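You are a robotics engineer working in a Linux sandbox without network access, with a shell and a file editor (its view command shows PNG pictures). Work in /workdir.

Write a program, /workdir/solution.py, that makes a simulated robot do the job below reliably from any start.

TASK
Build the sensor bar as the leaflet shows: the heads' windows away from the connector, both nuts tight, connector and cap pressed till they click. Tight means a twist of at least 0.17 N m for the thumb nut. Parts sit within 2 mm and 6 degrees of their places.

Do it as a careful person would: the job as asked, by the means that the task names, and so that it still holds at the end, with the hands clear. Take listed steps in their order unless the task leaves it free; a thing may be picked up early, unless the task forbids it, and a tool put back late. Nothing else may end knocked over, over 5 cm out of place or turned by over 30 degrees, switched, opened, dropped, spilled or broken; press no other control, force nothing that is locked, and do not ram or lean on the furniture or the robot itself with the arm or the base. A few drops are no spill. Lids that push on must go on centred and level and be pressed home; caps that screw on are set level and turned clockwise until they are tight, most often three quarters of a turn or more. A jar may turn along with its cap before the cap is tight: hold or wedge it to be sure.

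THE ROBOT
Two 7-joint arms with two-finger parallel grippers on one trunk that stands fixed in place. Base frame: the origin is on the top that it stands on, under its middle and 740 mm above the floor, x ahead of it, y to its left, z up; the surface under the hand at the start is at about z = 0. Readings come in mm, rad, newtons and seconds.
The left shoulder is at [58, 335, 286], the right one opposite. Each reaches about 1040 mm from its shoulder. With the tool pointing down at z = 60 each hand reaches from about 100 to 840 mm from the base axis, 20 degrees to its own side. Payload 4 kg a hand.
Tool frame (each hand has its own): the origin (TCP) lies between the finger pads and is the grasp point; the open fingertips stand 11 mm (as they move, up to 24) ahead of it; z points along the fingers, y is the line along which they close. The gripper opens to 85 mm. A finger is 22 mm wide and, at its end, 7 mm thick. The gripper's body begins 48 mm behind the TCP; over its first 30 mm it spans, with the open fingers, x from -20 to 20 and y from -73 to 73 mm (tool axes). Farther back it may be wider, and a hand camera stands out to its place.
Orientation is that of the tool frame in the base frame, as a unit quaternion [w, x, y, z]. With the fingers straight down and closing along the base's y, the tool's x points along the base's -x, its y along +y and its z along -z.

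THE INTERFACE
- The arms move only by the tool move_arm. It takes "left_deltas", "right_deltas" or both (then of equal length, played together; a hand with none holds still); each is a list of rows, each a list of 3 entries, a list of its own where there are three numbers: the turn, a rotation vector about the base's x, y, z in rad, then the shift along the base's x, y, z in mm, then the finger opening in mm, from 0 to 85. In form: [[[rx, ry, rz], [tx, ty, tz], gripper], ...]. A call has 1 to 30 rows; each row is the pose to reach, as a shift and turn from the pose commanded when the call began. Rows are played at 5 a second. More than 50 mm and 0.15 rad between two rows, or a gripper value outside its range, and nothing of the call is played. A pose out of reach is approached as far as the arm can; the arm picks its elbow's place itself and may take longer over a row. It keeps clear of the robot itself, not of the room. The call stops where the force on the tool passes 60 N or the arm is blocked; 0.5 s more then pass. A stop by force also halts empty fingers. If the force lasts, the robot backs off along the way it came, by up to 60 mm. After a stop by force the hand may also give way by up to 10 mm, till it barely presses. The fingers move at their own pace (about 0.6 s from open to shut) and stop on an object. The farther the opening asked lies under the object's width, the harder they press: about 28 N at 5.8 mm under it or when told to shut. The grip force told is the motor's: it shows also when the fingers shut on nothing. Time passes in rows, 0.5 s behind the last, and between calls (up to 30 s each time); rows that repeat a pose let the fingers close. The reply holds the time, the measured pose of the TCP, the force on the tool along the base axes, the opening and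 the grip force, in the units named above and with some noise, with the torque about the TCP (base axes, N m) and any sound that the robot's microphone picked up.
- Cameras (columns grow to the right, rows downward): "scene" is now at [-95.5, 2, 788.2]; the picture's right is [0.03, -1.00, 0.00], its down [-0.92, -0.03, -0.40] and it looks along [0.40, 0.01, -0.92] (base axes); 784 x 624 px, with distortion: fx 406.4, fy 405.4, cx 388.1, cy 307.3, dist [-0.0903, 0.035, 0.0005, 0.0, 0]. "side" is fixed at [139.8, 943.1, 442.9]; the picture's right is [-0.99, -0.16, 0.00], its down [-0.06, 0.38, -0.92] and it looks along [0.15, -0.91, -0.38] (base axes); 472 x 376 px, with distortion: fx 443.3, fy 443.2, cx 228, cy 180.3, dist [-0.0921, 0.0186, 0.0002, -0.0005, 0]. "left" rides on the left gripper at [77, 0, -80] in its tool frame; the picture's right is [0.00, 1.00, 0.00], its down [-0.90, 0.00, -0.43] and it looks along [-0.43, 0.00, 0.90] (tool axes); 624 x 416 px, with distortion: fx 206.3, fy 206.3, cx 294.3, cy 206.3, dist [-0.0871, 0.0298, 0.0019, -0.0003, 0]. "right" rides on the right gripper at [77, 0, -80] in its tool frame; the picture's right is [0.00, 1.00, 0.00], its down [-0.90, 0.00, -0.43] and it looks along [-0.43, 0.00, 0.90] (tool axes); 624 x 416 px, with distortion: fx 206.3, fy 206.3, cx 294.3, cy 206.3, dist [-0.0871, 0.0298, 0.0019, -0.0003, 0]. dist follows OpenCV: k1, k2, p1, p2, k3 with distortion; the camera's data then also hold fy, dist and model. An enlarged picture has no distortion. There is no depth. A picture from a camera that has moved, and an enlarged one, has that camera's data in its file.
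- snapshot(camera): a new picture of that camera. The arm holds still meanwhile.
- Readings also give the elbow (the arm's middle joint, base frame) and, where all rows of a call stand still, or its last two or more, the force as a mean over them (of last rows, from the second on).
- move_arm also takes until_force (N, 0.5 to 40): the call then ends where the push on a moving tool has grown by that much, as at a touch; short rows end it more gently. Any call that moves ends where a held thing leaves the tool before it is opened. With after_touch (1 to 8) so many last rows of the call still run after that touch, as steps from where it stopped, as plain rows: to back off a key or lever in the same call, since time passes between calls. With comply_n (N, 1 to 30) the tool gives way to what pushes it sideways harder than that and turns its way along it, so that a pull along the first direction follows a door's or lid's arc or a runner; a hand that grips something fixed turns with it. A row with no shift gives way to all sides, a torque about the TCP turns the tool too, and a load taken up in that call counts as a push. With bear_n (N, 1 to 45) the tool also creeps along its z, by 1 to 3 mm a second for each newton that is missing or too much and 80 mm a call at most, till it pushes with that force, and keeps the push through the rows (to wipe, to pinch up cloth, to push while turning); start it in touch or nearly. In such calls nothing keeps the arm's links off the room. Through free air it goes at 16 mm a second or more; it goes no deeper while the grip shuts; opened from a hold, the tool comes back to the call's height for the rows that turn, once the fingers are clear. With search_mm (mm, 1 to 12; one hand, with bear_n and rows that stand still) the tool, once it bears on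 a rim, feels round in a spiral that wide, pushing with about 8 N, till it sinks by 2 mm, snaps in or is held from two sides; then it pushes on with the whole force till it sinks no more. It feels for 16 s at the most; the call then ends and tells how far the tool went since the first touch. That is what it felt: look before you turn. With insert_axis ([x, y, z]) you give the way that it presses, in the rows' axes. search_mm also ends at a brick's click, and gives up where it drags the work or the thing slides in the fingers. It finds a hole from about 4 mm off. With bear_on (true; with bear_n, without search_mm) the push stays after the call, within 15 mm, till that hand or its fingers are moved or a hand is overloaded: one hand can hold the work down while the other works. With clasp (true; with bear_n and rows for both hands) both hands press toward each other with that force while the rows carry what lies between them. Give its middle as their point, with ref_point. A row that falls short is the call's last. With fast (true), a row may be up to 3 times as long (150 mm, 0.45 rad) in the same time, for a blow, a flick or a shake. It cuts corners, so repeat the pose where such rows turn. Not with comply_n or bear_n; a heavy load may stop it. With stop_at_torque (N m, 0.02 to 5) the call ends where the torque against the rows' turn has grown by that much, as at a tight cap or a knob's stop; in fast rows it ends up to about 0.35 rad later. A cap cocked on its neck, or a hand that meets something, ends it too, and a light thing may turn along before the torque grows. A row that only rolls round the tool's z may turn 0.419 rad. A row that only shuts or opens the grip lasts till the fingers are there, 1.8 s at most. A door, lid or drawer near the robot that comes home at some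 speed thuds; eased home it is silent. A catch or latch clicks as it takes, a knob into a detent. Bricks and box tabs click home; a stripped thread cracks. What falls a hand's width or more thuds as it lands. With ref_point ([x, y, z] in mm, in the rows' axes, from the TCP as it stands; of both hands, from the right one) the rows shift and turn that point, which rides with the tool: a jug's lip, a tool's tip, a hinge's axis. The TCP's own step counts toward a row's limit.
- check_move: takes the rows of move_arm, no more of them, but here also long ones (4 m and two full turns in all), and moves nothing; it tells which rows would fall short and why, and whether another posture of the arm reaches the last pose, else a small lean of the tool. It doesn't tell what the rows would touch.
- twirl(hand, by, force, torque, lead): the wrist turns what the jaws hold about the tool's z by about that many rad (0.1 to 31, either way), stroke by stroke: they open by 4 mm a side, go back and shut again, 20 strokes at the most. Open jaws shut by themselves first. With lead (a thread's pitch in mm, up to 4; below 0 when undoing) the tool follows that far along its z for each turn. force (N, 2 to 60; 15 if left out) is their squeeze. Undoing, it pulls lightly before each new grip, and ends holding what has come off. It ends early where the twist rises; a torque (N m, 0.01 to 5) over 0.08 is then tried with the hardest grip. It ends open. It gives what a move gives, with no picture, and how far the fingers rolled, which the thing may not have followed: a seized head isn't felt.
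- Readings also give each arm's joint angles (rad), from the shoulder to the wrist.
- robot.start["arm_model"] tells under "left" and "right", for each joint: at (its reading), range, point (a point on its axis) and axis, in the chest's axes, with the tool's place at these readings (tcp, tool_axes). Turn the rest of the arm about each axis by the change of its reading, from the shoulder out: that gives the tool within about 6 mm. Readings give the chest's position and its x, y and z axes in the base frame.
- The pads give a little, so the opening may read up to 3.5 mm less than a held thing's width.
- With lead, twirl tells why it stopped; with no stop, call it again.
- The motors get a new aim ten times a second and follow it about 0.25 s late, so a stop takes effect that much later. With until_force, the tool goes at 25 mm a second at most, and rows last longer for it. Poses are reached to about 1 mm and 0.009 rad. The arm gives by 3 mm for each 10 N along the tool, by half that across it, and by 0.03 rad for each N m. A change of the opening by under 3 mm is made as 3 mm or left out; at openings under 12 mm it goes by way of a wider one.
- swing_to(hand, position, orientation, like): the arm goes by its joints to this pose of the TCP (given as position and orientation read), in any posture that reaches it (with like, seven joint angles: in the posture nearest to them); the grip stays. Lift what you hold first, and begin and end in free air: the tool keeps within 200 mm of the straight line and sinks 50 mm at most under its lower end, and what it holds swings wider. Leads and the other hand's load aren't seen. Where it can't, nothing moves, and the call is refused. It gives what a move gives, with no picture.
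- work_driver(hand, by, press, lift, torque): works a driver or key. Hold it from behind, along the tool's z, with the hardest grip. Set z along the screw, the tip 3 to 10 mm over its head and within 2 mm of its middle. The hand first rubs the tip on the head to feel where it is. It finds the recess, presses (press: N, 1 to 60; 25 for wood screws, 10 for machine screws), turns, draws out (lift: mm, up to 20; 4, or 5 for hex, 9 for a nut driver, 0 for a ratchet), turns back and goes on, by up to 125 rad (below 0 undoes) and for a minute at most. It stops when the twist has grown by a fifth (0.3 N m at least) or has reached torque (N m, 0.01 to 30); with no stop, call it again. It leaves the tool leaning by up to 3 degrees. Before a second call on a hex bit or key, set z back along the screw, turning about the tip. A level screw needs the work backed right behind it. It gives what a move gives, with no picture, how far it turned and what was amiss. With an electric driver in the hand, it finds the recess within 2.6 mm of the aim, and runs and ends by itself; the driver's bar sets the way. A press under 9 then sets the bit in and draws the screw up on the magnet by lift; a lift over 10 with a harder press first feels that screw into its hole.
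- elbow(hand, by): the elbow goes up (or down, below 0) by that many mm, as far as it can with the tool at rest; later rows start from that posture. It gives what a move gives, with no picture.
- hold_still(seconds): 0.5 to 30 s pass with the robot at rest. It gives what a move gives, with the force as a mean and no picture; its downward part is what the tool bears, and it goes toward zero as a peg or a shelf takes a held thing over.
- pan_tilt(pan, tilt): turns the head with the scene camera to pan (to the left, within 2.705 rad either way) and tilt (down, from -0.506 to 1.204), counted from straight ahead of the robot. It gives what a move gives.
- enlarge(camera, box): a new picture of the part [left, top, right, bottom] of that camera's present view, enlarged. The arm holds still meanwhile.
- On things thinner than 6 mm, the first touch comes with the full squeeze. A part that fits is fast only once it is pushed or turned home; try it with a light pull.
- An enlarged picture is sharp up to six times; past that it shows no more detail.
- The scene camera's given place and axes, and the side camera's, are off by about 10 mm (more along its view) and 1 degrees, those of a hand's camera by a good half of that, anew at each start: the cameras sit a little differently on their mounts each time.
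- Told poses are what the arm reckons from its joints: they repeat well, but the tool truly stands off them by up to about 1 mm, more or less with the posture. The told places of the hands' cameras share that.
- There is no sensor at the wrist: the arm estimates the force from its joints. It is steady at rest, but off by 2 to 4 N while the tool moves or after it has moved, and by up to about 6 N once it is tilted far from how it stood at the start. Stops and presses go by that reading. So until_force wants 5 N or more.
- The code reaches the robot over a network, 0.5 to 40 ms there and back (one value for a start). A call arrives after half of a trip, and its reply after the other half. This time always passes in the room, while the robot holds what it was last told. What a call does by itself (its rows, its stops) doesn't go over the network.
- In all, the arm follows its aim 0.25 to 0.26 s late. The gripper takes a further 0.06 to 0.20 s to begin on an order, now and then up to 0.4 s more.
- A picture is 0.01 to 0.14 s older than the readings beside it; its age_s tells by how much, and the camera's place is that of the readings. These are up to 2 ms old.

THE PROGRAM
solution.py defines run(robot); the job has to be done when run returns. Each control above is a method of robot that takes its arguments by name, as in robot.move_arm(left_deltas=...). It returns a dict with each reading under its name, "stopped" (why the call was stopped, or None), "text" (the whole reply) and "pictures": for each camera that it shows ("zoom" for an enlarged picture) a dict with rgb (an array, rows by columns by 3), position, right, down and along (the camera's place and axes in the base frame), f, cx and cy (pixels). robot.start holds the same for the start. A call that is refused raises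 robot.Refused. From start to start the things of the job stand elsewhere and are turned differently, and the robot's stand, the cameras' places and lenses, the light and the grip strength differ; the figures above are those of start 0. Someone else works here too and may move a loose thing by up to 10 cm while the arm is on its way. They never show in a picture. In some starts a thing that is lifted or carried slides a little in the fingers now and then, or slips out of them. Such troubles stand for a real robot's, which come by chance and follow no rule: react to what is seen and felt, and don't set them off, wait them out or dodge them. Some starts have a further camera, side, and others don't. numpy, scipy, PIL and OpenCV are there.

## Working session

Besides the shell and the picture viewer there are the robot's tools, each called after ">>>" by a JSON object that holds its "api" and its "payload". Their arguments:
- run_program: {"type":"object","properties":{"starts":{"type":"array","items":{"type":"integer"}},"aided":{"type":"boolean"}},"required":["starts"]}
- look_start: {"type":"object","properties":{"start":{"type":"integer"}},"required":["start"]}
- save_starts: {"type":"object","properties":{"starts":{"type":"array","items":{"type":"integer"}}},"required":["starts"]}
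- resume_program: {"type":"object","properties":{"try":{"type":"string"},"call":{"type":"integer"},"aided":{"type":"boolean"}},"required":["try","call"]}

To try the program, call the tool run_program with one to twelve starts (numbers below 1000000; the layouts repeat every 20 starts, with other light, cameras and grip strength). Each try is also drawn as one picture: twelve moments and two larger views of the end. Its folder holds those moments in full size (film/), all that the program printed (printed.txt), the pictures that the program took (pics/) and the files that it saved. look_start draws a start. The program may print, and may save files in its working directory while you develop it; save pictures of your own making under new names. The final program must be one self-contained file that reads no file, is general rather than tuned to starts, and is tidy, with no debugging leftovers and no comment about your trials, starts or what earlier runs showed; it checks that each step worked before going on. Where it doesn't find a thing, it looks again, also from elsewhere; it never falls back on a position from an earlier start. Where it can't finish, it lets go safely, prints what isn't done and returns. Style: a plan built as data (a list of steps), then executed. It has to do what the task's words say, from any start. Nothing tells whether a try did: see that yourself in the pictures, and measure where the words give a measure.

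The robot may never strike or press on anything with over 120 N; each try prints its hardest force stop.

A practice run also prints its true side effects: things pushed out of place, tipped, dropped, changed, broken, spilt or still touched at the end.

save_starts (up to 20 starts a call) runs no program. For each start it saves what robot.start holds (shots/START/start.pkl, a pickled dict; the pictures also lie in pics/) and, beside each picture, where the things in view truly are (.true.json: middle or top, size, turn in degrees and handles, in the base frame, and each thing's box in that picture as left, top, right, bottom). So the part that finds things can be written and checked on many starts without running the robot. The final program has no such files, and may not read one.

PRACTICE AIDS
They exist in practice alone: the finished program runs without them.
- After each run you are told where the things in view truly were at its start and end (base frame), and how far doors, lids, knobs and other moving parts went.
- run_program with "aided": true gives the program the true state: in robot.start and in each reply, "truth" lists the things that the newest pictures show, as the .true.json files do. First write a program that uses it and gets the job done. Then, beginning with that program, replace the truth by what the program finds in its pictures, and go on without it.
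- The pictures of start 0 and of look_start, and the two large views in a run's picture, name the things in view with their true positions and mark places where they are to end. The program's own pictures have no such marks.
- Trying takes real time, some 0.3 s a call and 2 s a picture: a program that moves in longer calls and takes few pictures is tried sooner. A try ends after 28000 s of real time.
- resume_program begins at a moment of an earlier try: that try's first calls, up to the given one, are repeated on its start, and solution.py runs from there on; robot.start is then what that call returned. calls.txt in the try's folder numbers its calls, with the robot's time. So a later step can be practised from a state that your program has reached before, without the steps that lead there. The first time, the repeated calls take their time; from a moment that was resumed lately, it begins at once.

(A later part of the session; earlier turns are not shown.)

```bash
cd /workdir; cat src/e_arm.py src/f_room.py
```

```text
# ---------------------------------------------------------------- arms

DOWN = turn(y=np.pi)
LOOK = 25.5 * DEG
CAMERA = frame((77, 0, -80), [[0, -np.cos(LOOK), -np.sin(LOOK)], [1, 0, 0],
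                              [0, -np.sin(LOOK), np.cos(LOOK)]])
WRIST = 309.5           # from the wrist's bend to the TCP
FINGER = 11             # half a finger's width
OPEN = 85
GIVE = 0.4              # how far the arm gives for each newton along the fingers


def fingertip(opening):
    """How far the fingertips stand ahead of the TCP at this opening."""
    return 0.97 * np.sqrt(57.15 ** 2 - (opening / 2 - 4.9) ** 2) - 30.95


def hand_solids(opening):
    """Fingers, links and palm in the tool's frame."""
    tip, gap = fingertip(opening), opening / 2
    solids = [slab(76, 86, -150, -58)]
    for side in (-1, 1):
        finger = [(FINGER, gap, tip), (FINGER, gap + 7, tip), (FINGER, gap + 14, tip - 9),
                  (FINGER, gap + 14, tip - 40), (FINGER, gap, tip - 40)]
        links = [(14, gap, tip - 38), (14, gap + 32, tip - 41), (20, 73, -62), (20, 4, -75),
                 (20, gap, tip - 50)]
        solids += [Solid([(x * half, side * y, z) for half, y, z in corners for x in (-1, 1)])
                   for corners in (finger, links)]
    return solids


@functools.lru_cache(64)
def hand_points(opening):
    """Points on the hand's skin in the tool's frame, and the room that each needs."""
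    tip, gap = fingertip(opening), opening / 2
    fingers = [(x, side * (gap + y), tip - back) for side in (-1, 1) for x in np.linspace(-11, 11, 5)
               for y, back in ((0, 0), (3.5, 0), (7, 0), (0, 9), (13, 9), (0, 22), (13, 22), (13, 36))]
    links = [(x, side * y, z) for side in (-1, 1) for x in (-15, 0, 15)
             for y, z in ((gap + 16, tip - 40), (gap + 31, tip - 43), (72, -60))]
    body = [circle(45, z, corners=10) for z in (-75, -120, -170, -220)]
    boxes = [oblong(34, 30, z, 86)[::2] for z in (-75, -112)] + [
        oblong(26, 40, z, -50)[::2] for z in (-72, -120)] + [oblong(30, 90, -155, 58)[::2]]
    rest = np.concatenate([links] + body + boxes)
    return np.r_[fingers, rest], np.r_[np.full(len(fingers), 0.6), np.full(len(rest), 5.0)]


def skin(shape):
    """Points on the box around a shape."""
    low, high = shape.points.min(0), shape.points.max(0)
    return np.array(list(itertools.product(*(
        np.linspace(a, b, int((b - a) / 25) + 2) for a, b in zip(low, high)))))


def above(point, yaw, lean=0):
    """The tool at a point, pointing down, its camera toward yaw + 180 degrees and raised by lean."""
    return frame(point) @ turn(z=yaw) @ DOWN @ turn(y=lean)


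class Arm:
    """One arm with its hand and camera."""

    def __init__(self, robot, side):
        self.robot, self.side = robot, side
        self.outward = 1 if side == "left" else -1
        model = robot.start["arm_model"][side]
        chest = frame(robot.start["chest position"], np.transpose(robot.start["chest axes"]))
        self.zero = np.array(model["at"])
        self.limits = np.array(model["range"]) + (0.1, -0.1)
        self.limits[3] = 0.3, model["range"][3][1] - 0.05
        self.pivots = carry(chest, model["point"])
        self.hinges = unit(np.array(model["axis"]) @ chest[:3, :3].T)
        self.end = chest @ frame(model["tcp"], np.transpose(model["tool_axes"]))
        self.foot = self.pivots[0] * (1, 1, 0)
        self.mount_error = np.eye(4)
        self.bar = None             # the bar's pose by this arm's reckoning
        self.gains = 1              # the camera's colour balance
        self.load = None            # the thing in the fingers, with its pose in the tool's frame
        self.held = 0               # the opening that the load was taken with
        self.taken = None           # the load's pose as it was taken, or has slid to
        self.lean = 0               # the lean with which the tool is to set it down
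        self.clicked = False        # whether something has been heard to snap in
        self.bias = np.zeros(3)     # from the told TCP to where the camera's data put it
        self.order = OPEN           # the opening that was last asked for
        self.read(robot.start)
        self.aim = self.pose        # the pose that was last asked for

    # kinematics

    def chain(self, joints):
        """The joints' places and axes, and the tool's pose, at these angles."""
        axes, place = np.eye(3), np.zeros(3)
        pivots, hinges = np.empty((7, 3)), np.empty((7, 3))
        for i, angle in enumerate(joints - self.zero):
            pivots[i], hinges[i] = axes @ self.pivots[i] + place, axes @ self.hinges[i]
            axes = axes @ rotation(self.hinges[i] * angle)
            place = pivots[i] - axes @ self.pivots[i]
        return pivots, hinges, frame(place, axes) @ self.end

    def solve(self, pose, seed):
        """Joint angles near the seed, with its elbow roll, that reach a pose; or None."""
        joints, free = np.array(seed, float), [0, 1, 3, 4, 5, 6]
        for _ in range(25):
            pivots, hinges, tool = self.chain(joints)
            miss = between(tool, pose) * (1, 1, 1, 300, 300, 300)
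            if norm(miss) < 0.2:
                inside = (joints > self.limits[:, 0]) & (joints < self.limits[:, 1])
                return joints if inside.all() and abs(joints[5]) > 0.2 else None
            slope = np.c_[np.cross(hinges, tool[:3, 3] - pivots), 300 * hinges][free]
            step = np.linalg.solve(slope @ slope.T + 25 * np.eye(6), slope @ miss)
            joints[free] += step / max(1, 1.5 * abs(step[:5]).max())
            joints = (joints + np.pi) % (2 * np.pi) - np.pi
        return None

    def postures(self, pose):
        """Joint angles that reach a pose with the elbow up and the wrist not turned over."""
        reach = carry(pose, (0, 0, -WRIST)) - self.foot - (0, 0, 286)
        if not 238 < norm(reach) < 728:
            return
        bend = np.arccos((reach @ reach - 421 ** 2 - 314 ** 2) / (2 * 421 * 314))
        lean = np.arccos(reach[2] / norm(reach)) - np.arcsin(314 * np.sin(bend) / norm(reach))
        swing = -self.outward * np.arctan2(reach[1], reach[0])
        for roll in (0, -0.5, 0.5, -1, 1):
            joints = self.solve(pose, [swing + roll / 2, lean, roll, bend, 0, 1, 0])
            if joints is not None and abs(joints[4]) < 1.8:
                yield joints

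    def effort(self, joints):
        """How far a posture is from the present one, and from a plain one."""
        return norm((joints - self.joints) * (1, 1, 1, 1, 1, 1, 0.3)) + abs(joints[2])

    def links(self, joints):
        """Balls along the arm from the shoulder to the wrist, as x, y, z, radius."""
        pivots, _, tool = self.chain(joints)
        corners = [pivots[1], pivots[3], pivots[5], carry(tool, (0, 0, -200))]
        line = np.concatenate([np.linspace(a, b, n, endpoint=False)
                               for a, b, n in zip(corners, corners[1:], (8, 7, 3))])
        return np.c_[line, np.r_[75, 68, np.full(5, 58), 62, 65, np.full(6, 52), 58, 50, 48]], tool

    def outline(self):
        """Points on the hand and its load in the tool's frame, and the room that each needs."""
        points, room = hand_points(self.opening)
        if self.load:
            load = skin(self.load.shape)
            points, room = np.r_[points, load], np.r_[room, np.full(len(load), 2.0)]
        return points, room

    # motion

    def ask(self, control, **arguments):
        try:
            return control(**arguments)
        except self.robot.Refused as why:
            raise NoWay(f"the robot has refused: {why}") from None

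    def read(self, reply):
        w, x, y, z = reply[self.side + "_orientation"]
        self.pose = frame(self.bias + reply[self.side + "_position"],
                          Rotation.from_quat([x, y, z, w]).as_matrix())
        self.joints = np.array(reply[self.side + "_joint angles"])
        self.opening = reply[self.side + "_opening"]
        self.squeeze = reply[self.side + "_grasp_force"]
        self.force = np.array(reply[self.side + "_force"])
        self.stopped, self.text = reply["stopped"], reply["text"]
        self.clicked |= bool(re.search(r"heard:.*(snap|click)", self.text))

    def feel_load(self):
        if self.load and self.opening < self.held - 4:
            raise Trouble(f"the {self.load.name} has slipped out of the fingers")

    def play(self, steps, **how):
        """Plays steps from the aim; tells whether they ran to their end."""
        rows = [[list(step[3:]), list(step[:3]), float(self.order)] for step in steps]
        self.read(self.ask(self.robot.move_arm, **{self.side + "_deltas": rows}, **how))
        last = steps[-1]
        if self.stopped and "row's line" in self.stopped and norm(last[:3]) > 0:
            last = last * (between(self.aim, self.pose)[:3] @ last[:3]) / (last[:3] @ last[:3])
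        self.aim = nudge(self.aim, last)
        miss = between(self.aim, self.pose)
        if norm(miss[:3]) > 3 or norm(miss[3:]) > 0.03:
            self.aim = self.pose
        elif not how:
            self.aim = nudge(self.aim, 0.3 * miss)
        self.feel_load()
        return not self.stopped

    def slide(self, pose, pace=30, **how):
        """Moves straight to a pose, `pace` mm a row; tells whether it got there."""
        step = between(self.aim, pose)
        count = int(np.clip(np.ceil(norm(step[:3]) / pace), 1, 28))
        count = max(count, int(np.ceil(norm(step[3:]) / 0.12)))
        steps = [step * (i + 1) / count for i in range(count)]
        return self.play(steps + [step], **how) and apart(self.pose, pose) < 4

    def go(self, pose, pace=30, **how):
        if not (self.slide(pose, pace, **how) or not self.stopped and self.slide(pose, pace, **how)):
            raise Trouble(f"the {self.side} hand stopped short: {self.stopped}")

    def bear(self, force, **how):
        """Presses along the fingers with this force, then eases off."""
        self.play([np.zeros(6)] * 2, bear_n=force, **how)
        self.aim = self.pose @ shift(z=GIVE * max(0, -self.force @ self.pose[:3, 2] - 2))
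        self.slide(self.pose)

    def grip(self, opening):
        self.order = opening
        self.play([np.zeros(6)] * 2)

    def release(self):
        """Opens the fingers and draws back."""
        self.load = None
        self.grip(self.held + 10)
        self.go(self.aim @ shift(z=-30), 10)
        self.go(shift(z=60) @ self.aim)

    def twirl(self, torque):
        """Turns the load clockwise by a few strokes; gives the twist at which it has stopped, or 0."""
        self.read(self.ask(self.robot.twirl, hand=self.side, by=10, force=15, torque=torque, lead=PITCH))
        self.aim, stopped = self.pose, self.stopped or ""
        self.grip(self.held + 10)
        if "shut on nothing" in stopped:
            raise Trouble(f"the fingers have lost the {self.load.name}")
        slipped = re.search(r"at about ([\d.]+) N m", stopped)
        return torque if "rose to the torque" in stopped else float(slipped[1]) if slipped else 0

    def swings(self, postures):
        """Goes through these postures; tells whether the robot had a way to each."""
        for joints in postures:
            pose = self.chain(joints)[2]
            x, y, z, w = Rotation.from_matrix(pose[:3, :3]).as_quat()
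            try:
                self.read(self.ask(self.robot.swing_to, hand=self.side, position=list(pose[:3, 3]),
                                   orientation=[w, x, y, z], like=list(joints)))
            except NoWay:
                return False
            self.aim = self.pose
            self.feel_load()
            if self.stopped:
                raise Trouble(f"the {self.side} arm was stopped: {self.stopped}")
        return True

    # pictures

    def look(self, points):
        """An enlarged picture of these points."""
        box = box_around(self.robot.start["pictures"][self.side],
                         self.pose @ CAMERA @ self.mount_error, points)
        view = View(self.ask(self.robot.enlarge, camera=self.side, box=box)["pictures"]["zoom"],
                    self.mount_error, self.gains)
        view.tool = view.told @ inv(CAMERA)
        change = 0.5 * (view.tool[:3, 3] - self.pose[:3, 3])
        self.bias = self.bias + change
        self.pose, self.aim = frame(change) @ self.pose, frame(change) @ self.aim
        view.blinds = [solid.moved(view.tool) for solid in hand_solids(self.opening)]
        return view


def box_around(lens, camera, points):
    """The part of a camera's plain picture that shows these points."""
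    size = np.array(lens["rgb"].shape[1::-1])
    local = carry(inv(camera), points)
    flat = np.clip(local[:, :2] / np.maximum(local[:, 2:], 1), -1.7, 1.7)
    square = np.minimum((flat ** 2).sum(1, keepdims=True), 3.5)
    k1, k2 = lens.get("dist", (0, 0))[:2]
    pixels = flat * (1 + k1 * square + k2 * square ** 2) * lens["f"] + (lens["cx"], lens["cy"])
    low = np.clip(pixels.min(0) - 4, 0, size - 40)
    high = np.clip(pixels.max(0) + 4, low + 10, size)
    grow = np.maximum(size / 7 - (high - low), 0) / 2
    return [int(edge) for edge in np.r_[np.maximum(low - grow, 0), np.minimum(high + grow, size)]]


# ---------------------------------------------------------------- room to move

def balls(start, end, radius):
    count = int(norm(np.subtract(end, start)) / 30) + 2
    return np.c_[np.linspace(start, end, count), np.full(count, radius)]


MAST = np.r_[balls((0, 0, 0), (0, 0, 140), 46), balls((10, 0, 130), (50, 0, 130), 32),
             balls((0, 0, 150), (-200, 0, 760), 40), balls((-110, 0, 810), (-110, 0, 830), 110)]
PARTITION = 740         # nothing of the robot goes farther ahead than this
LOOSE = 34              # no loose thing reaches this high, wherever it is put

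# Ways to bow a path: not at all, outward, inward, and round the arm's foot either way.
BOWS = np.array([(0, 0, 0, 0, 0, 0, 0), (0, 0.2, 0, -0.45, 0, 0.25, 0), (0, -0.2, 0, 0.4, 0, -0.2, 0),
                 (0.25, 0, 0, 0, 0, 0, 0), (-0.25, 0, 0, 0, 0, 0, 0)])


class Room:
    """What one arm has to keep clear of: the bench, things on it, and the robot."""

    def __init__(self, arm, other, others_joints, solids):
        self.arm, self.solids = arm, solids
        self.bounds = np.array([[s.points.min(0), s.points.max(0)] for s in solids]).reshape(-1, 2, 3)
        links, tool = other.links(others_joints)
        hand = balls(tool[:3, 3], carry(tool, (0, 0, -200)), 95)
        self.others = np.r_[MAST, balls(other.foot, other.foot + (0, 0, 240), 50), links, hand]
        self.column = balls(arm.foot, arm.foot + (0, 0, 240), 50)

    def gap(self, points, room):
        """How much the tightest of these points has to spare."""
        spare = np.minimum(points[:, 2], PARTITION - points[:, 0])
        near = ((self.bounds[:, 0] < points.max(0) + 15) & (self.bounds[:, 1] > points.min(0) - 15))
        for index in np.nonzero(near.all(1))[0]:
            spare = np.minimum(spare, self.solids[index].distance(points))
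        return (spare - room).min()

    def spare(self, joints, hand, air=0):
        """The room to spare in a posture; `air` is kept on top between hand and things."""
        links, tool = self.arm.links(joints)
        points = carry(tool, hand[0])
        dots = np.c_[points[::2], np.zeros(len(points[::2]))]

        def apart_from(mine, theirs):
            return (norm(mine[:, None, :3] - theirs[:, :3], axis=2) - mine[:, 3:] - theirs[:, 3]).min()

        robot = min(apart_from(np.r_[links[2:], dots], self.others),
                    apart_from(np.r_[links[13:], dots], np.r_[self.column, links[:4]]))
        return min(robot - 8, self.gap(points, hand[1] + air), self.gap(links[:, :3], links[:, 3] + 15))

    def route(self, start, goal, hand):
        """Postures that lead from start to goal with room to spare all the way; or None."""
        floor = min(0, self.spare(start, hand, 12) - 1, self.spare(goal, hand, 12) - 1)
        detours = sorted(itertools.product((0, -0.15, -0.3, -0.5, -0.8), (0, -0.25, 0.25, -0.5, 0.5, -0.9)),
                         key=norm)
        for lean, bend in detours:
            aside = np.array([0, lean, 0, bend, 0, -lean - bend, 0])
            stops = [start + (goal - start) * share + aside for share in (0.15, 0.85)]
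            stops = [np.clip(stop, *self.arm.limits.T) for stop in stops] if aside.any() else []
            stops = [start] + stops + [goal]
            if all(self.spare(joints, hand, 12) > floor for a, b in zip(stops, stops[1:])
                   for joints in np.linspace(a, b, int(norm(b - a) / 0.07) + 2)[1:]):
                return [hop for a, b in zip(stops, stops[1:]) for hop in self.hops(a, b)]
        return None

    def lowest(self, pose, hand, air):
        """The pose at the least height at which the hand has this much air all round."""
        pose = shift(z=max(air + 3, LOOSE) - carry(pose, hand[0])[:, 2].min()) @ pose
        while pose[2, 3] < 300 and self.gap(carry(pose, hand[0]), hand[1] + air) < 0:
            pose = shift(z=5) @ pose
        return pose

    def skim(self, start, goal, bow, hand, air):
        """Postures from over start to over goal that keep the hand low over the bench; or None.

        bow: what is added to the joint angles halfway.
        """
        def way(count):
            return np.linspace(start, goal, count) + np.outer(np.sin(np.linspace(0, np.pi, count)), bow)

        track = [carry(self.arm.chain(joints)[2], hand[0]) for joints in way(7)]
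        line = way(4 * int(norm(np.diff(track, axis=0), axis=2).max(1).sum() / 130) + 5)
        poses = [self.lowest(self.arm.chain(joints)[2], hand, air) for joints in line]
        heights = maximum_filter([pose[2, 3] for pose in poses], 7, mode="nearest")
        stops = [self.arm.solve(shift(z=height - pose[2, 3]) @ pose, joints)
                 for joints, pose, height in list(zip(line, poses, heights))[::4]]
        if any(stop is None for stop in stops):
            return None
        floor = min(0, self.spare(stops[0], hand, air / 2) - 1)
        clear = all(self.spare(joints, hand, air / 2) > floor
                    for a, b in zip(stops, stops[1:]) for joints in np.linspace(a, b, 5))
        return stops if clear else None

    def hops(self, start, goal):
        """Splits a way in joint space into hops that each run nearly straight."""
        middle = (start + goal) / 2
        a, m, b = (self.arm.chain(joints)[2][:3, 3] for joints in (start, middle, goal))
        if norm(m - (a + b) / 2) < 90 and m[2] > min(a[2], b[2]) - 25:
            return [goal]
        return self.hops(start, middle) + self.hops(middle, goal)


def rest_posture(arm):
    """Folded out to its own side, where it hides nothing and is in no one's way."""
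    return np.array([-1.95, 0.3, 0, 1.75, 0, np.pi - 2.05, 0.4 * arm.outward])
```

```bash
cd /workdir; cat src/g_bench.py
```

```text
# ---------------------------------------------------------------- the bench and what is on it

def hand_eye(views, sightings, guess):
    """A camera's mount error, the pose of the jig that it saw, and how well they agree (mm).

    sightings: for each view, the jig's pose as it was seen there.
    """
    marks = oblong(256, 56, 17, 15)[::2]

    def unpack(state):
        return nudge(np.eye(4), state[:6]), nudge(guess, np.r_[state[6:8], 0, 0, 0, state[8]])

    def misses(state):
        mount, pose = unpack(state)
        found = []
        for view, seen in zip(views, sightings):
            a, b = (carry(inv(camera) @ thing, marks) for camera, thing in
                    ((view.told @ mount, pose), (view.pose, seen)))
            found.append(a[:, :2] - b[:, :2] * a[:, 2:] / b[:, 2:])
        return np.r_[np.ravel(found), state[:6] * (0.02, 0.02, 0.02, 10, 10, 10)]

    best = least_squares(misses, np.zeros(9), loss="soft_l1", f_scale=0.4)
    return *unpack(best.x), np.sqrt(np.mean(best.fun[:-6] ** 2))


def jig_turned(jig, yaw, z=0):
    return jig @ shift(15, 0, z) @ turn(z=yaw * DEG) @ shift(-15)


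def solve_mount(views, jig):
    """A camera's mount error and the jig's pose, from several views of the jig."""
    poses = [jig_turned(jig, yaw, z) for yaw in (-3, -1.5, 0, 1.5, 3) for z in range(-30, 31, 5)]
    rough = [match(JIG, poses, view, jig @ shift(15, 0, 15), (44, 44), 2)[0][1] for view in views]
    for reach in (5, 2):
        fits = [fit(JIG, pose, [view], (5, 5, 5, 0.03, 0.03, 0.03), reach) for pose, view in zip(rough, views)]
        good = [(view, found.pose) for view, found in zip(views, fits) if found.score > 0.55]
        if len(good) < 4:
            raise Trouble("the jig isn't seen well enough")
        mount, jig, miss = hand_eye(*zip(*good), jig)
        for view in views:
            view.pose = view.told @ mount
        jig = max((jig, jig_turned(jig, 180)), key=lambda pose: fit(JIG, pose, views, LYING, 1).score)
        rough = [jig] * len(views)
    if miss > 1:
        raise Trouble("the views of the jig disagree")
    return mount, jig


def area(place, half, low=0, high=1):
    return slab(2 * half[0], 2 * half[1], low, high, x=place[0], y=place[1]).points


def around(shape, margin):
    """The corners of a box with this margin around a shape."""
    low, high = shape.points.min(0), shape.points.max(0)
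    return area((low + high) / 2, (high - low) / 2 + margin, low[2], high[2] + margin / 2)


# Views of the jig for a hand's camera: the place along the bar, height, yaw and lean.
CALIBRATION = [(15, 150, 0, 0), (-25, 170, 90, 0), (95, 130, 0, 0), (15, 170, 0, 25),
               (-65, 130, 0, 0), (55, 170, -90, 0)]
# How far from upright a camera looks at a thing, with the tool's lean: the best first.
FACING = [[(30, 0)], [(30, -20), (25, 20)], [(40, -35), (12, 35)], [(50, -45), (-25, 55)]]
# Places to look down on an arm's half of the bench from: ahead, and outward from the bar.
SWEEP = [(200, 150), (460, 150), (460, 450), (200, 450)]
BY_THE_MAST = [(30, 220)]
BENCH = 650                     # how far the bench reaches to either side of the bar
LIKELY = 0.45                   # how much support it takes to believe in a thing


class Bench:
    """The robot at its bench, with what it knows of the things there."""

    def __init__(self, robot):
        self.robot = robot
        self.arms = [Arm(robot, "left"), Arm(robot, "right")]
        self.parked = set()
        self.leaflet = [slab(300, 2000, 0, 270, x=720)]     # anywhere at the back, till it is seen
        self.rack = []
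        self.bar = None             # the bar's pose
        self.done = []              # the steps whose parts are in place
        self.things = []            # all that is loose, the last handled first
        self.failures = []          # the tool's poses at which nothing was got hold of
        self.lost = {}              # where a thing that has gone was last known to be

    def to_do(self):
        return [step for step in PLAN if step not in self.done]

    def built(self, but=None):
        """The jig with all that is in place, in the bar's frame."""
        return sum((step.shape for step in self.done if step is not but), JIG)

    def solids(self, but=None):
        built = [] if self.bar is None else self.built().moved(self.bar).solids
        return self.leaflet + self.rack + built + [
            solid for thing in self.things if thing is not but for solid in thing.shape.solids]

    # getting about

    def other(self, arm):
        return self.arms[1 - self.arms.index(arm)]

    def room(self, arm, but=None):
        """The room that an arm has while the other one is parked."""
        other = self.other(arm)
        return Room(arm, other, rest_posture(other), self.solids(but))

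    def follow(self, arm, goals):
        """Takes the arm to the first of these postures that it has a free way to."""
        other, hand = self.other(arm), arm.outline()
        room = Room(arm, other, other.joints, self.solids())
        for index, goal in enumerate(goals):
            route = goal is not None and room.spare(goal, hand) > 0 and room.route(arm.joints, goal, hand)
            if route and arm.swings(route):
                return index
        raise NoWay(f"the {arm.side} arm finds no free way")

    def park(self, arm):
        if arm not in self.parked:
            self.follow(arm, [rest_posture(arm)])
            self.parked.add(arm)

    def enter(self, arm, goals):
        """Parks the other arm, then goes to one of these postures; tells to which."""
        if goals:
            self.park(self.other(arm))
            self.parked.discard(arm)
        return self.follow(arm, goals)

    def travel(self, arm, poses):
        """Takes the tool to whichever of these poses is the easiest to reach."""
        goals = [joints for pose in poses for joints in itertools.islice(arm.postures(pose), 2)]
        self.enter(arm, sorted(goals, key=arm.effort))

    def convey(self, arm, goals):
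        """Carries the load low over the bench to over one of these postures; tells to which."""
        arm.go(shift(z=15) @ arm.aim, 8)
        room, hand, air = self.room(arm), arm.outline(), 12 + 0.05 * arm.load.kind.size
        ways = []
        for bow, (index, goal) in itertools.product(BOWS, enumerate(goals)):
            stops = room.skim(arm.joints, goal, bow, hand, air)
            if stops:
                heights = [arm.chain(joints)[2][2, 3] for joints in stops]
                ways.append((max(heights) + 5 * len(stops), heights[0], stops[1:], index))
                if max(heights) < 125:
                    break
        if ways:
            _, height, stops, index = min(ways, key=operator.itemgetter(0))
            arm.go(shift(z=height - arm.pose[2, 3]) @ arm.aim, 15)
            if arm.swings(stops):
                return index
        arm.go(room.lowest(arm.aim, hand, 50), 15)
        return self.follow(arm, [arm.solve(room.lowest(arm.chain(goal)[2], hand, 50), goal) for goal in goals])

    def nearest_arms(self, place):
        return sorted(self.arms, key=lambda arm: abs(norm(place[:2] - arm.foot[:2]) - 400)
                      + 80 * (arm in self.parked))

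    def face(self, place, distance, side=0, steeper=0):
        """Brings a hand's camera to look at a place aslant, from a side where nothing hides it."""
        solids = self.solids()
        while any(solid.distance(place[None])[0] < 0 for solid in solids):
            place = place + (0, 0, 5)
        solids = [solid for solid in solids if solid.distance(place[None])[0] > 12]
        for angles, arm in itertools.product(FACING, self.nearest_arms(place)):
            poses = []
            for yaw, (slant, lean) in itertools.product(np.arange(0, 360, 45) + 20 * side, angles):
                eye = place + carry(turn(z=yaw * DEG) @ turn(y=(steeper - slant) * DEG), (0, 0, distance))
                if not any(solid.hides(eye, place[None], 8)[0] for solid in solids):
                    poses.append(above(eye, yaw * DEG, lean * DEG) @ frame(-CAMERA[:3, 3]))
            with contextlib.suppress(NoWay):
                self.travel(arm, poses)
                return arm
        raise NoWay("no camera gets there")

    # the first look round

    def find_jig(self):
        """Finds the jig and the leaflet, roughly, with the head's camera."""
        for arm in self.arms:
            self.park(arm)
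        for pan in (0, 0.3, -0.3, 0.6, -0.6):
            self.robot.pan_tilt(pan=pan, tilt=1.16)
            lens = self.robot.snapshot(camera="scene")["pictures"]["scene"]
            box = box_around(lens, View(lens, np.eye(4)).told, area((425, 425 * pan), (275, 550), 0, 270))
            view = View(self.robot.enlarge(camera="scene", box=box)["pictures"]["zoom"], np.eye(4))
            poses = [jig_turned(shift(315), yaw) for yaw in range(-180, 180, 5)]
            jig = max((fit(JIG, pose, [view], (9, 9, 9, 0.02, 0.02, 0.05), 8) for _, pose in
                       match(JIG, poses, view, shift(330, 0, 15), (200, 550), 4, keep=3)), key=SCORE)
            leaflet = max((fit(LEAFLET, shift(x, jig.pose[1, 3] + y) @ turn(z=-90 * DEG), [view],
                               (60, 60, 5, 0.01, 0.01, 0.2), 60)
                           for x in (470, 540) for y in range(-300, 301, 50)), key=SCORE)
            if jig.score > 0.6 and leaflet.score > 0.55:
                self.bar, self.sheet = flattened(jig.pose), flattened(leaflet.pose)
                self.leaflet = LEAFLET.moved(shift(-10) @ self.sheet).solids
                return
        raise Trouble("the jig and the leaflet aren't found")

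    def calibrate(self, arm, rise):
        """Measures how a hand's camera sits, and its colour cast, on the jig."""
        views, arm.gains, arm.mount_error = [], 1, np.eye(4)
        for along, height, yaw, lean in CALIBRATION:
            with contextlib.suppress(NoWay):
                self.travel(arm, [above(carry(self.bar, (along, 0, height + rise)),
                                        heading(self.bar) + (yaw + 90) * DEG, lean * DEG)])
                views.append(arm.look(carry(self.bar, area((15, 0), (165, 65), 0, 20))))
        arm.mount_error, arm.bar = solve_mount(views, self.bar)
        self.bar = arm.bar
        arm.gains = MAT / np.median([np.median(view.plain.reshape(-1, 3), 0) for view in views], 0)

    def sweep(self, arm, places, aside):
        """Views from above of this arm's half of the bench, each with the place it looks at."""
        views = []
        for x, y in places:
            place = np.array([x + aside, self.bar[1, 3] + (y + aside) * arm.outward])
            with contextlib.suppress(NoWay):
                self.travel(arm, [above((*place, 350), (yaw + aside) * DEG) for yaw in (0, 180)])
                views.append((arm.look(area(place, (170, 200))), place))
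        return views

    def survey(self, aside):
        """Finds the jig, gets to know the hands' cameras, and finds all that is laid out."""
        self.find_jig()
        views = []
        for arm in self.arms:
            persist(functools.partial(self.calibrate, arm), (0, 25, 50))
            views += self.sweep(arm, SWEEP, aside)
        found = fit(LEAFLET, self.sheet, [view for view, _ in views], (20, 20, 1, 0.005, 0.005, 0.1), 40)
        if found.score > 0.6:
            self.leaflet = LEAFLET.moved(found.pose).solids
        for name, kind in KINDS.items():
            count = max(1, sum(step.name == name for step in PLAN))
            rests = kind.rests[:1] if kind.repeat else kind.rests
            self.things += self.search(name, views, (190, 280), [kind.level], rests, count)
        self.find_rack([view.behind(self.solids()) for view, _ in views])

    def find_rack(self, views):
        """Finds the rack under the long parts that lie on it."""
        guesses = [shift(*thing.middle[:2]) @ turn(z=heading(thing.pose)) @ shift(y=side * 40)
                   for thing in self.things if thing.kind.long and thing.kind.level for side in (-1, 1)]
        fits = [fit(RACK, guess, views, (9, 9, 0, 0, 0, 0.03), 12) for guess in guesses]
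        self.rack = RACK.moved(max(fits, key=SUPPORT).pose).solids if fits else []

    # keeping track

    def could_lie(self, thing, solids):
        """Whether a thing is in a seat of its own, or else lies on something and within nothing."""
        if any(apart(self.bar @ step.seat, thing.pose) < 8 for step in self.to_do() if step.name == thing.name):
            return True
        middle, level = thing.middle[None], thing.level
        under = (skin(thing.shape) if thing.kind.long else middle) * (1, 1, 0) + (0, 0, level)
        borne = level < 1 or any(solid.broad and abs(solid.top - level) < 1.6 and solid.distance(under).min() < 3
                                 for solid in solids)
        return borne and all(solid.distance(middle)[0] > 3 for solid in solids)

    def search(self, name, views, half, levels, rests, count=1, but=None):
        """The likeliest things of a kind in these pictures, of those that aren't known yet."""
        kind, solids = KINDS[name], self.solids(but)
        views = [(view.behind(solids), place) for view, place in views]
        rough = [(score, pose) for (view, place), level in itertools.product(views, levels)
                 for score, pose in spot(kind, view, place, half, level, rests, count + 2)
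                 if abs(pose[1, 3] - self.bar[1, 3]) < BENCH
                 and (len(levels) == 1 or self.could_lie(Thing(name, pose), solids))]
        return [Thing(name, found.pose) for found in confirm(kind, rough, [view for view, _ in views], count)]

    def levels_near(self, name, place, half, but=None):
        """The heights that a thing may have come to lie at, near a place."""
        levels = {0} | {step.seat[2, 3] for step in self.to_do()
                        if step.name == name and apart(self.bar @ step.seat, frame(place)) < half + 50}
        levels |= {round(solid.top) for solid in self.solids(but)
                   if solid.broad and solid.distance(np.array([[*place[:2], solid.top]]))[0] < half}
        return [level for level in sorted(levels) if level < 60 and level - 1 not in levels]

    def evidence(self, thing, pose, view):
        found = fit(thing.kind.shape, pose, [view.behind(self.solids(thing))], LYING, 4)
        return found.support if found.score > 0.35 else 0

    def update(self, thing, view, anew=False):
        """Finds a thing in a view, where it was or nearby; gives the support that it has there."""
        kind, place, best = thing.kind, thing.middle, self.evidence(thing, thing.pose, view)

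        def look(half, rests, need):
            levels = self.levels_near(thing.name, place, half + kind.size / 2, thing)
            for found in self.search(thing.name, [(view, place)], (half, half), levels, rests, but=thing):
                evidence = self.evidence(thing, found.pose, view)
                if evidence > need:
                    thing.pose = found.pose
                    return evidence
            return best

        if anew or best < LIKELY:
            flat = kind.long and thing.pose[2, 2] > np.cos(3 * DEG)
            best = look(9, kind.rests[:1] if flat else kind.rests, max(best - 0.1, LIKELY))
        if best < LIKELY:
            best = look(130, kind.rests, max(best + 0.2, LIKELY))
        place, solids = thing.middle, self.solids(thing)
        may_lean = not kind.long and any(solid.distance(place[None])[0] < kind.size for solid in solids)
        if anew and may_lean and refine(thing, [view.behind(solids)]).score < 0.7:
            best = look(16, kind.all_rests, max(1.1 * best, LIKELY))
        return best

    def examine(self, thing, side):
        """Looks at a thing and its neighbours; gives the support that it has from close by."""
        try:
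            arm = self.face(thing.middle, 280 if thing.kind.long else 210, side)
        except NoWay:
            return 0
        wide = arm.look(around(thing.shape, 130))
        for other in sorted(self.things, key=lambda other: -other.kind.size):
            points = other.shape.points
            near = min(solid.distance(points).min() for solid in thing.shape.solids) < 110
            if other is not thing and near and wide.behind(self.solids(other)).shows(points).mean() > 0.4:
                self.update(other, wide)
        self.update(thing, wide)
        close = arm.look(around(thing.shape, 14))
        evidence = self.update(thing, close, anew=True)
        found = refine(thing, [close.behind(self.solids(thing))])
        if evidence > LIKELY and (angle_between(found.pose, thing.pose) > 2 * DEG or apart(found.pose, thing.pose) > 2):
            thing.pose = found.pose
        return evidence

    def seek(self, name, side):
        """What might be a thing that has gone: first round its last place, then all over the bench."""
        kind, place = KINDS[name], self.lost.get(name)
        if place is not None:
            with contextlib.suppress(NoWay):
                view = self.face(place * (1, 1, 0), 300, side, 20).look(area(place, (170, 170)))
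                levels = self.levels_near(name, place, 170)
                yield from self.search(name, [(view, place)], (170, 170), levels, kind.rests, 2)
        views = [view for arm in self.arms for view in self.sweep(arm, SWEEP + BY_THE_MAST, 30 * side)]
        for levels in {0, kind.level}, self.levels_near(name, self.bar[:3, 3], 1000):
            yield from self.search(name, views, (190, 280), levels, kind.rests, 3)

    def failures_at(self, thing):
        return [tool for tool in self.failures
                if norm(tool[:2, 3] - thing.middle[:2]) < 15 + thing.kind.size / 4]

    def candidates(self, name):
        """What to examine for a thing of this kind, and from which side: first where it is known to be."""
        known = [thing for thing in self.things if thing.name == name]
        if len(known) >= sum(step.name == name for step in self.to_do()):
            self.things.remove(known[0])
            self.lost[name] = known[0].middle
            yield from ((replace(known[0]), side) for side in (0, 1))
        yield from ((thing, side) for side in (0, 1) for thing in self.seek(name, side))

    def locate(self, name):
        """The likeliest thing of this kind, seen from close by."""
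        known, found = [thing.middle for thing in self.things if thing.name == name], []
        for thing, side in self.candidates(name):
            self.things.insert(0, thing)
            try:
                evidence = self.examine(thing, side + len(self.failures))
            finally:
                self.things.remove(thing)
            failures = len(self.failures_at(thing))
            expected = not failures and any(norm(thing.middle - place) < 12 for place in known)
            credit = evidence / thing.kind.sure + 0.4 * expected - 0.15 * failures
            if evidence > LIKELY:
                found.append((credit, thing))
                if credit > 1:
                    break
        if not found:
            raise Trouble(f"no {name} is found")
        self.things.insert(0, max(found, key=operator.itemgetter(0))[1])
        return self.things[0]
```

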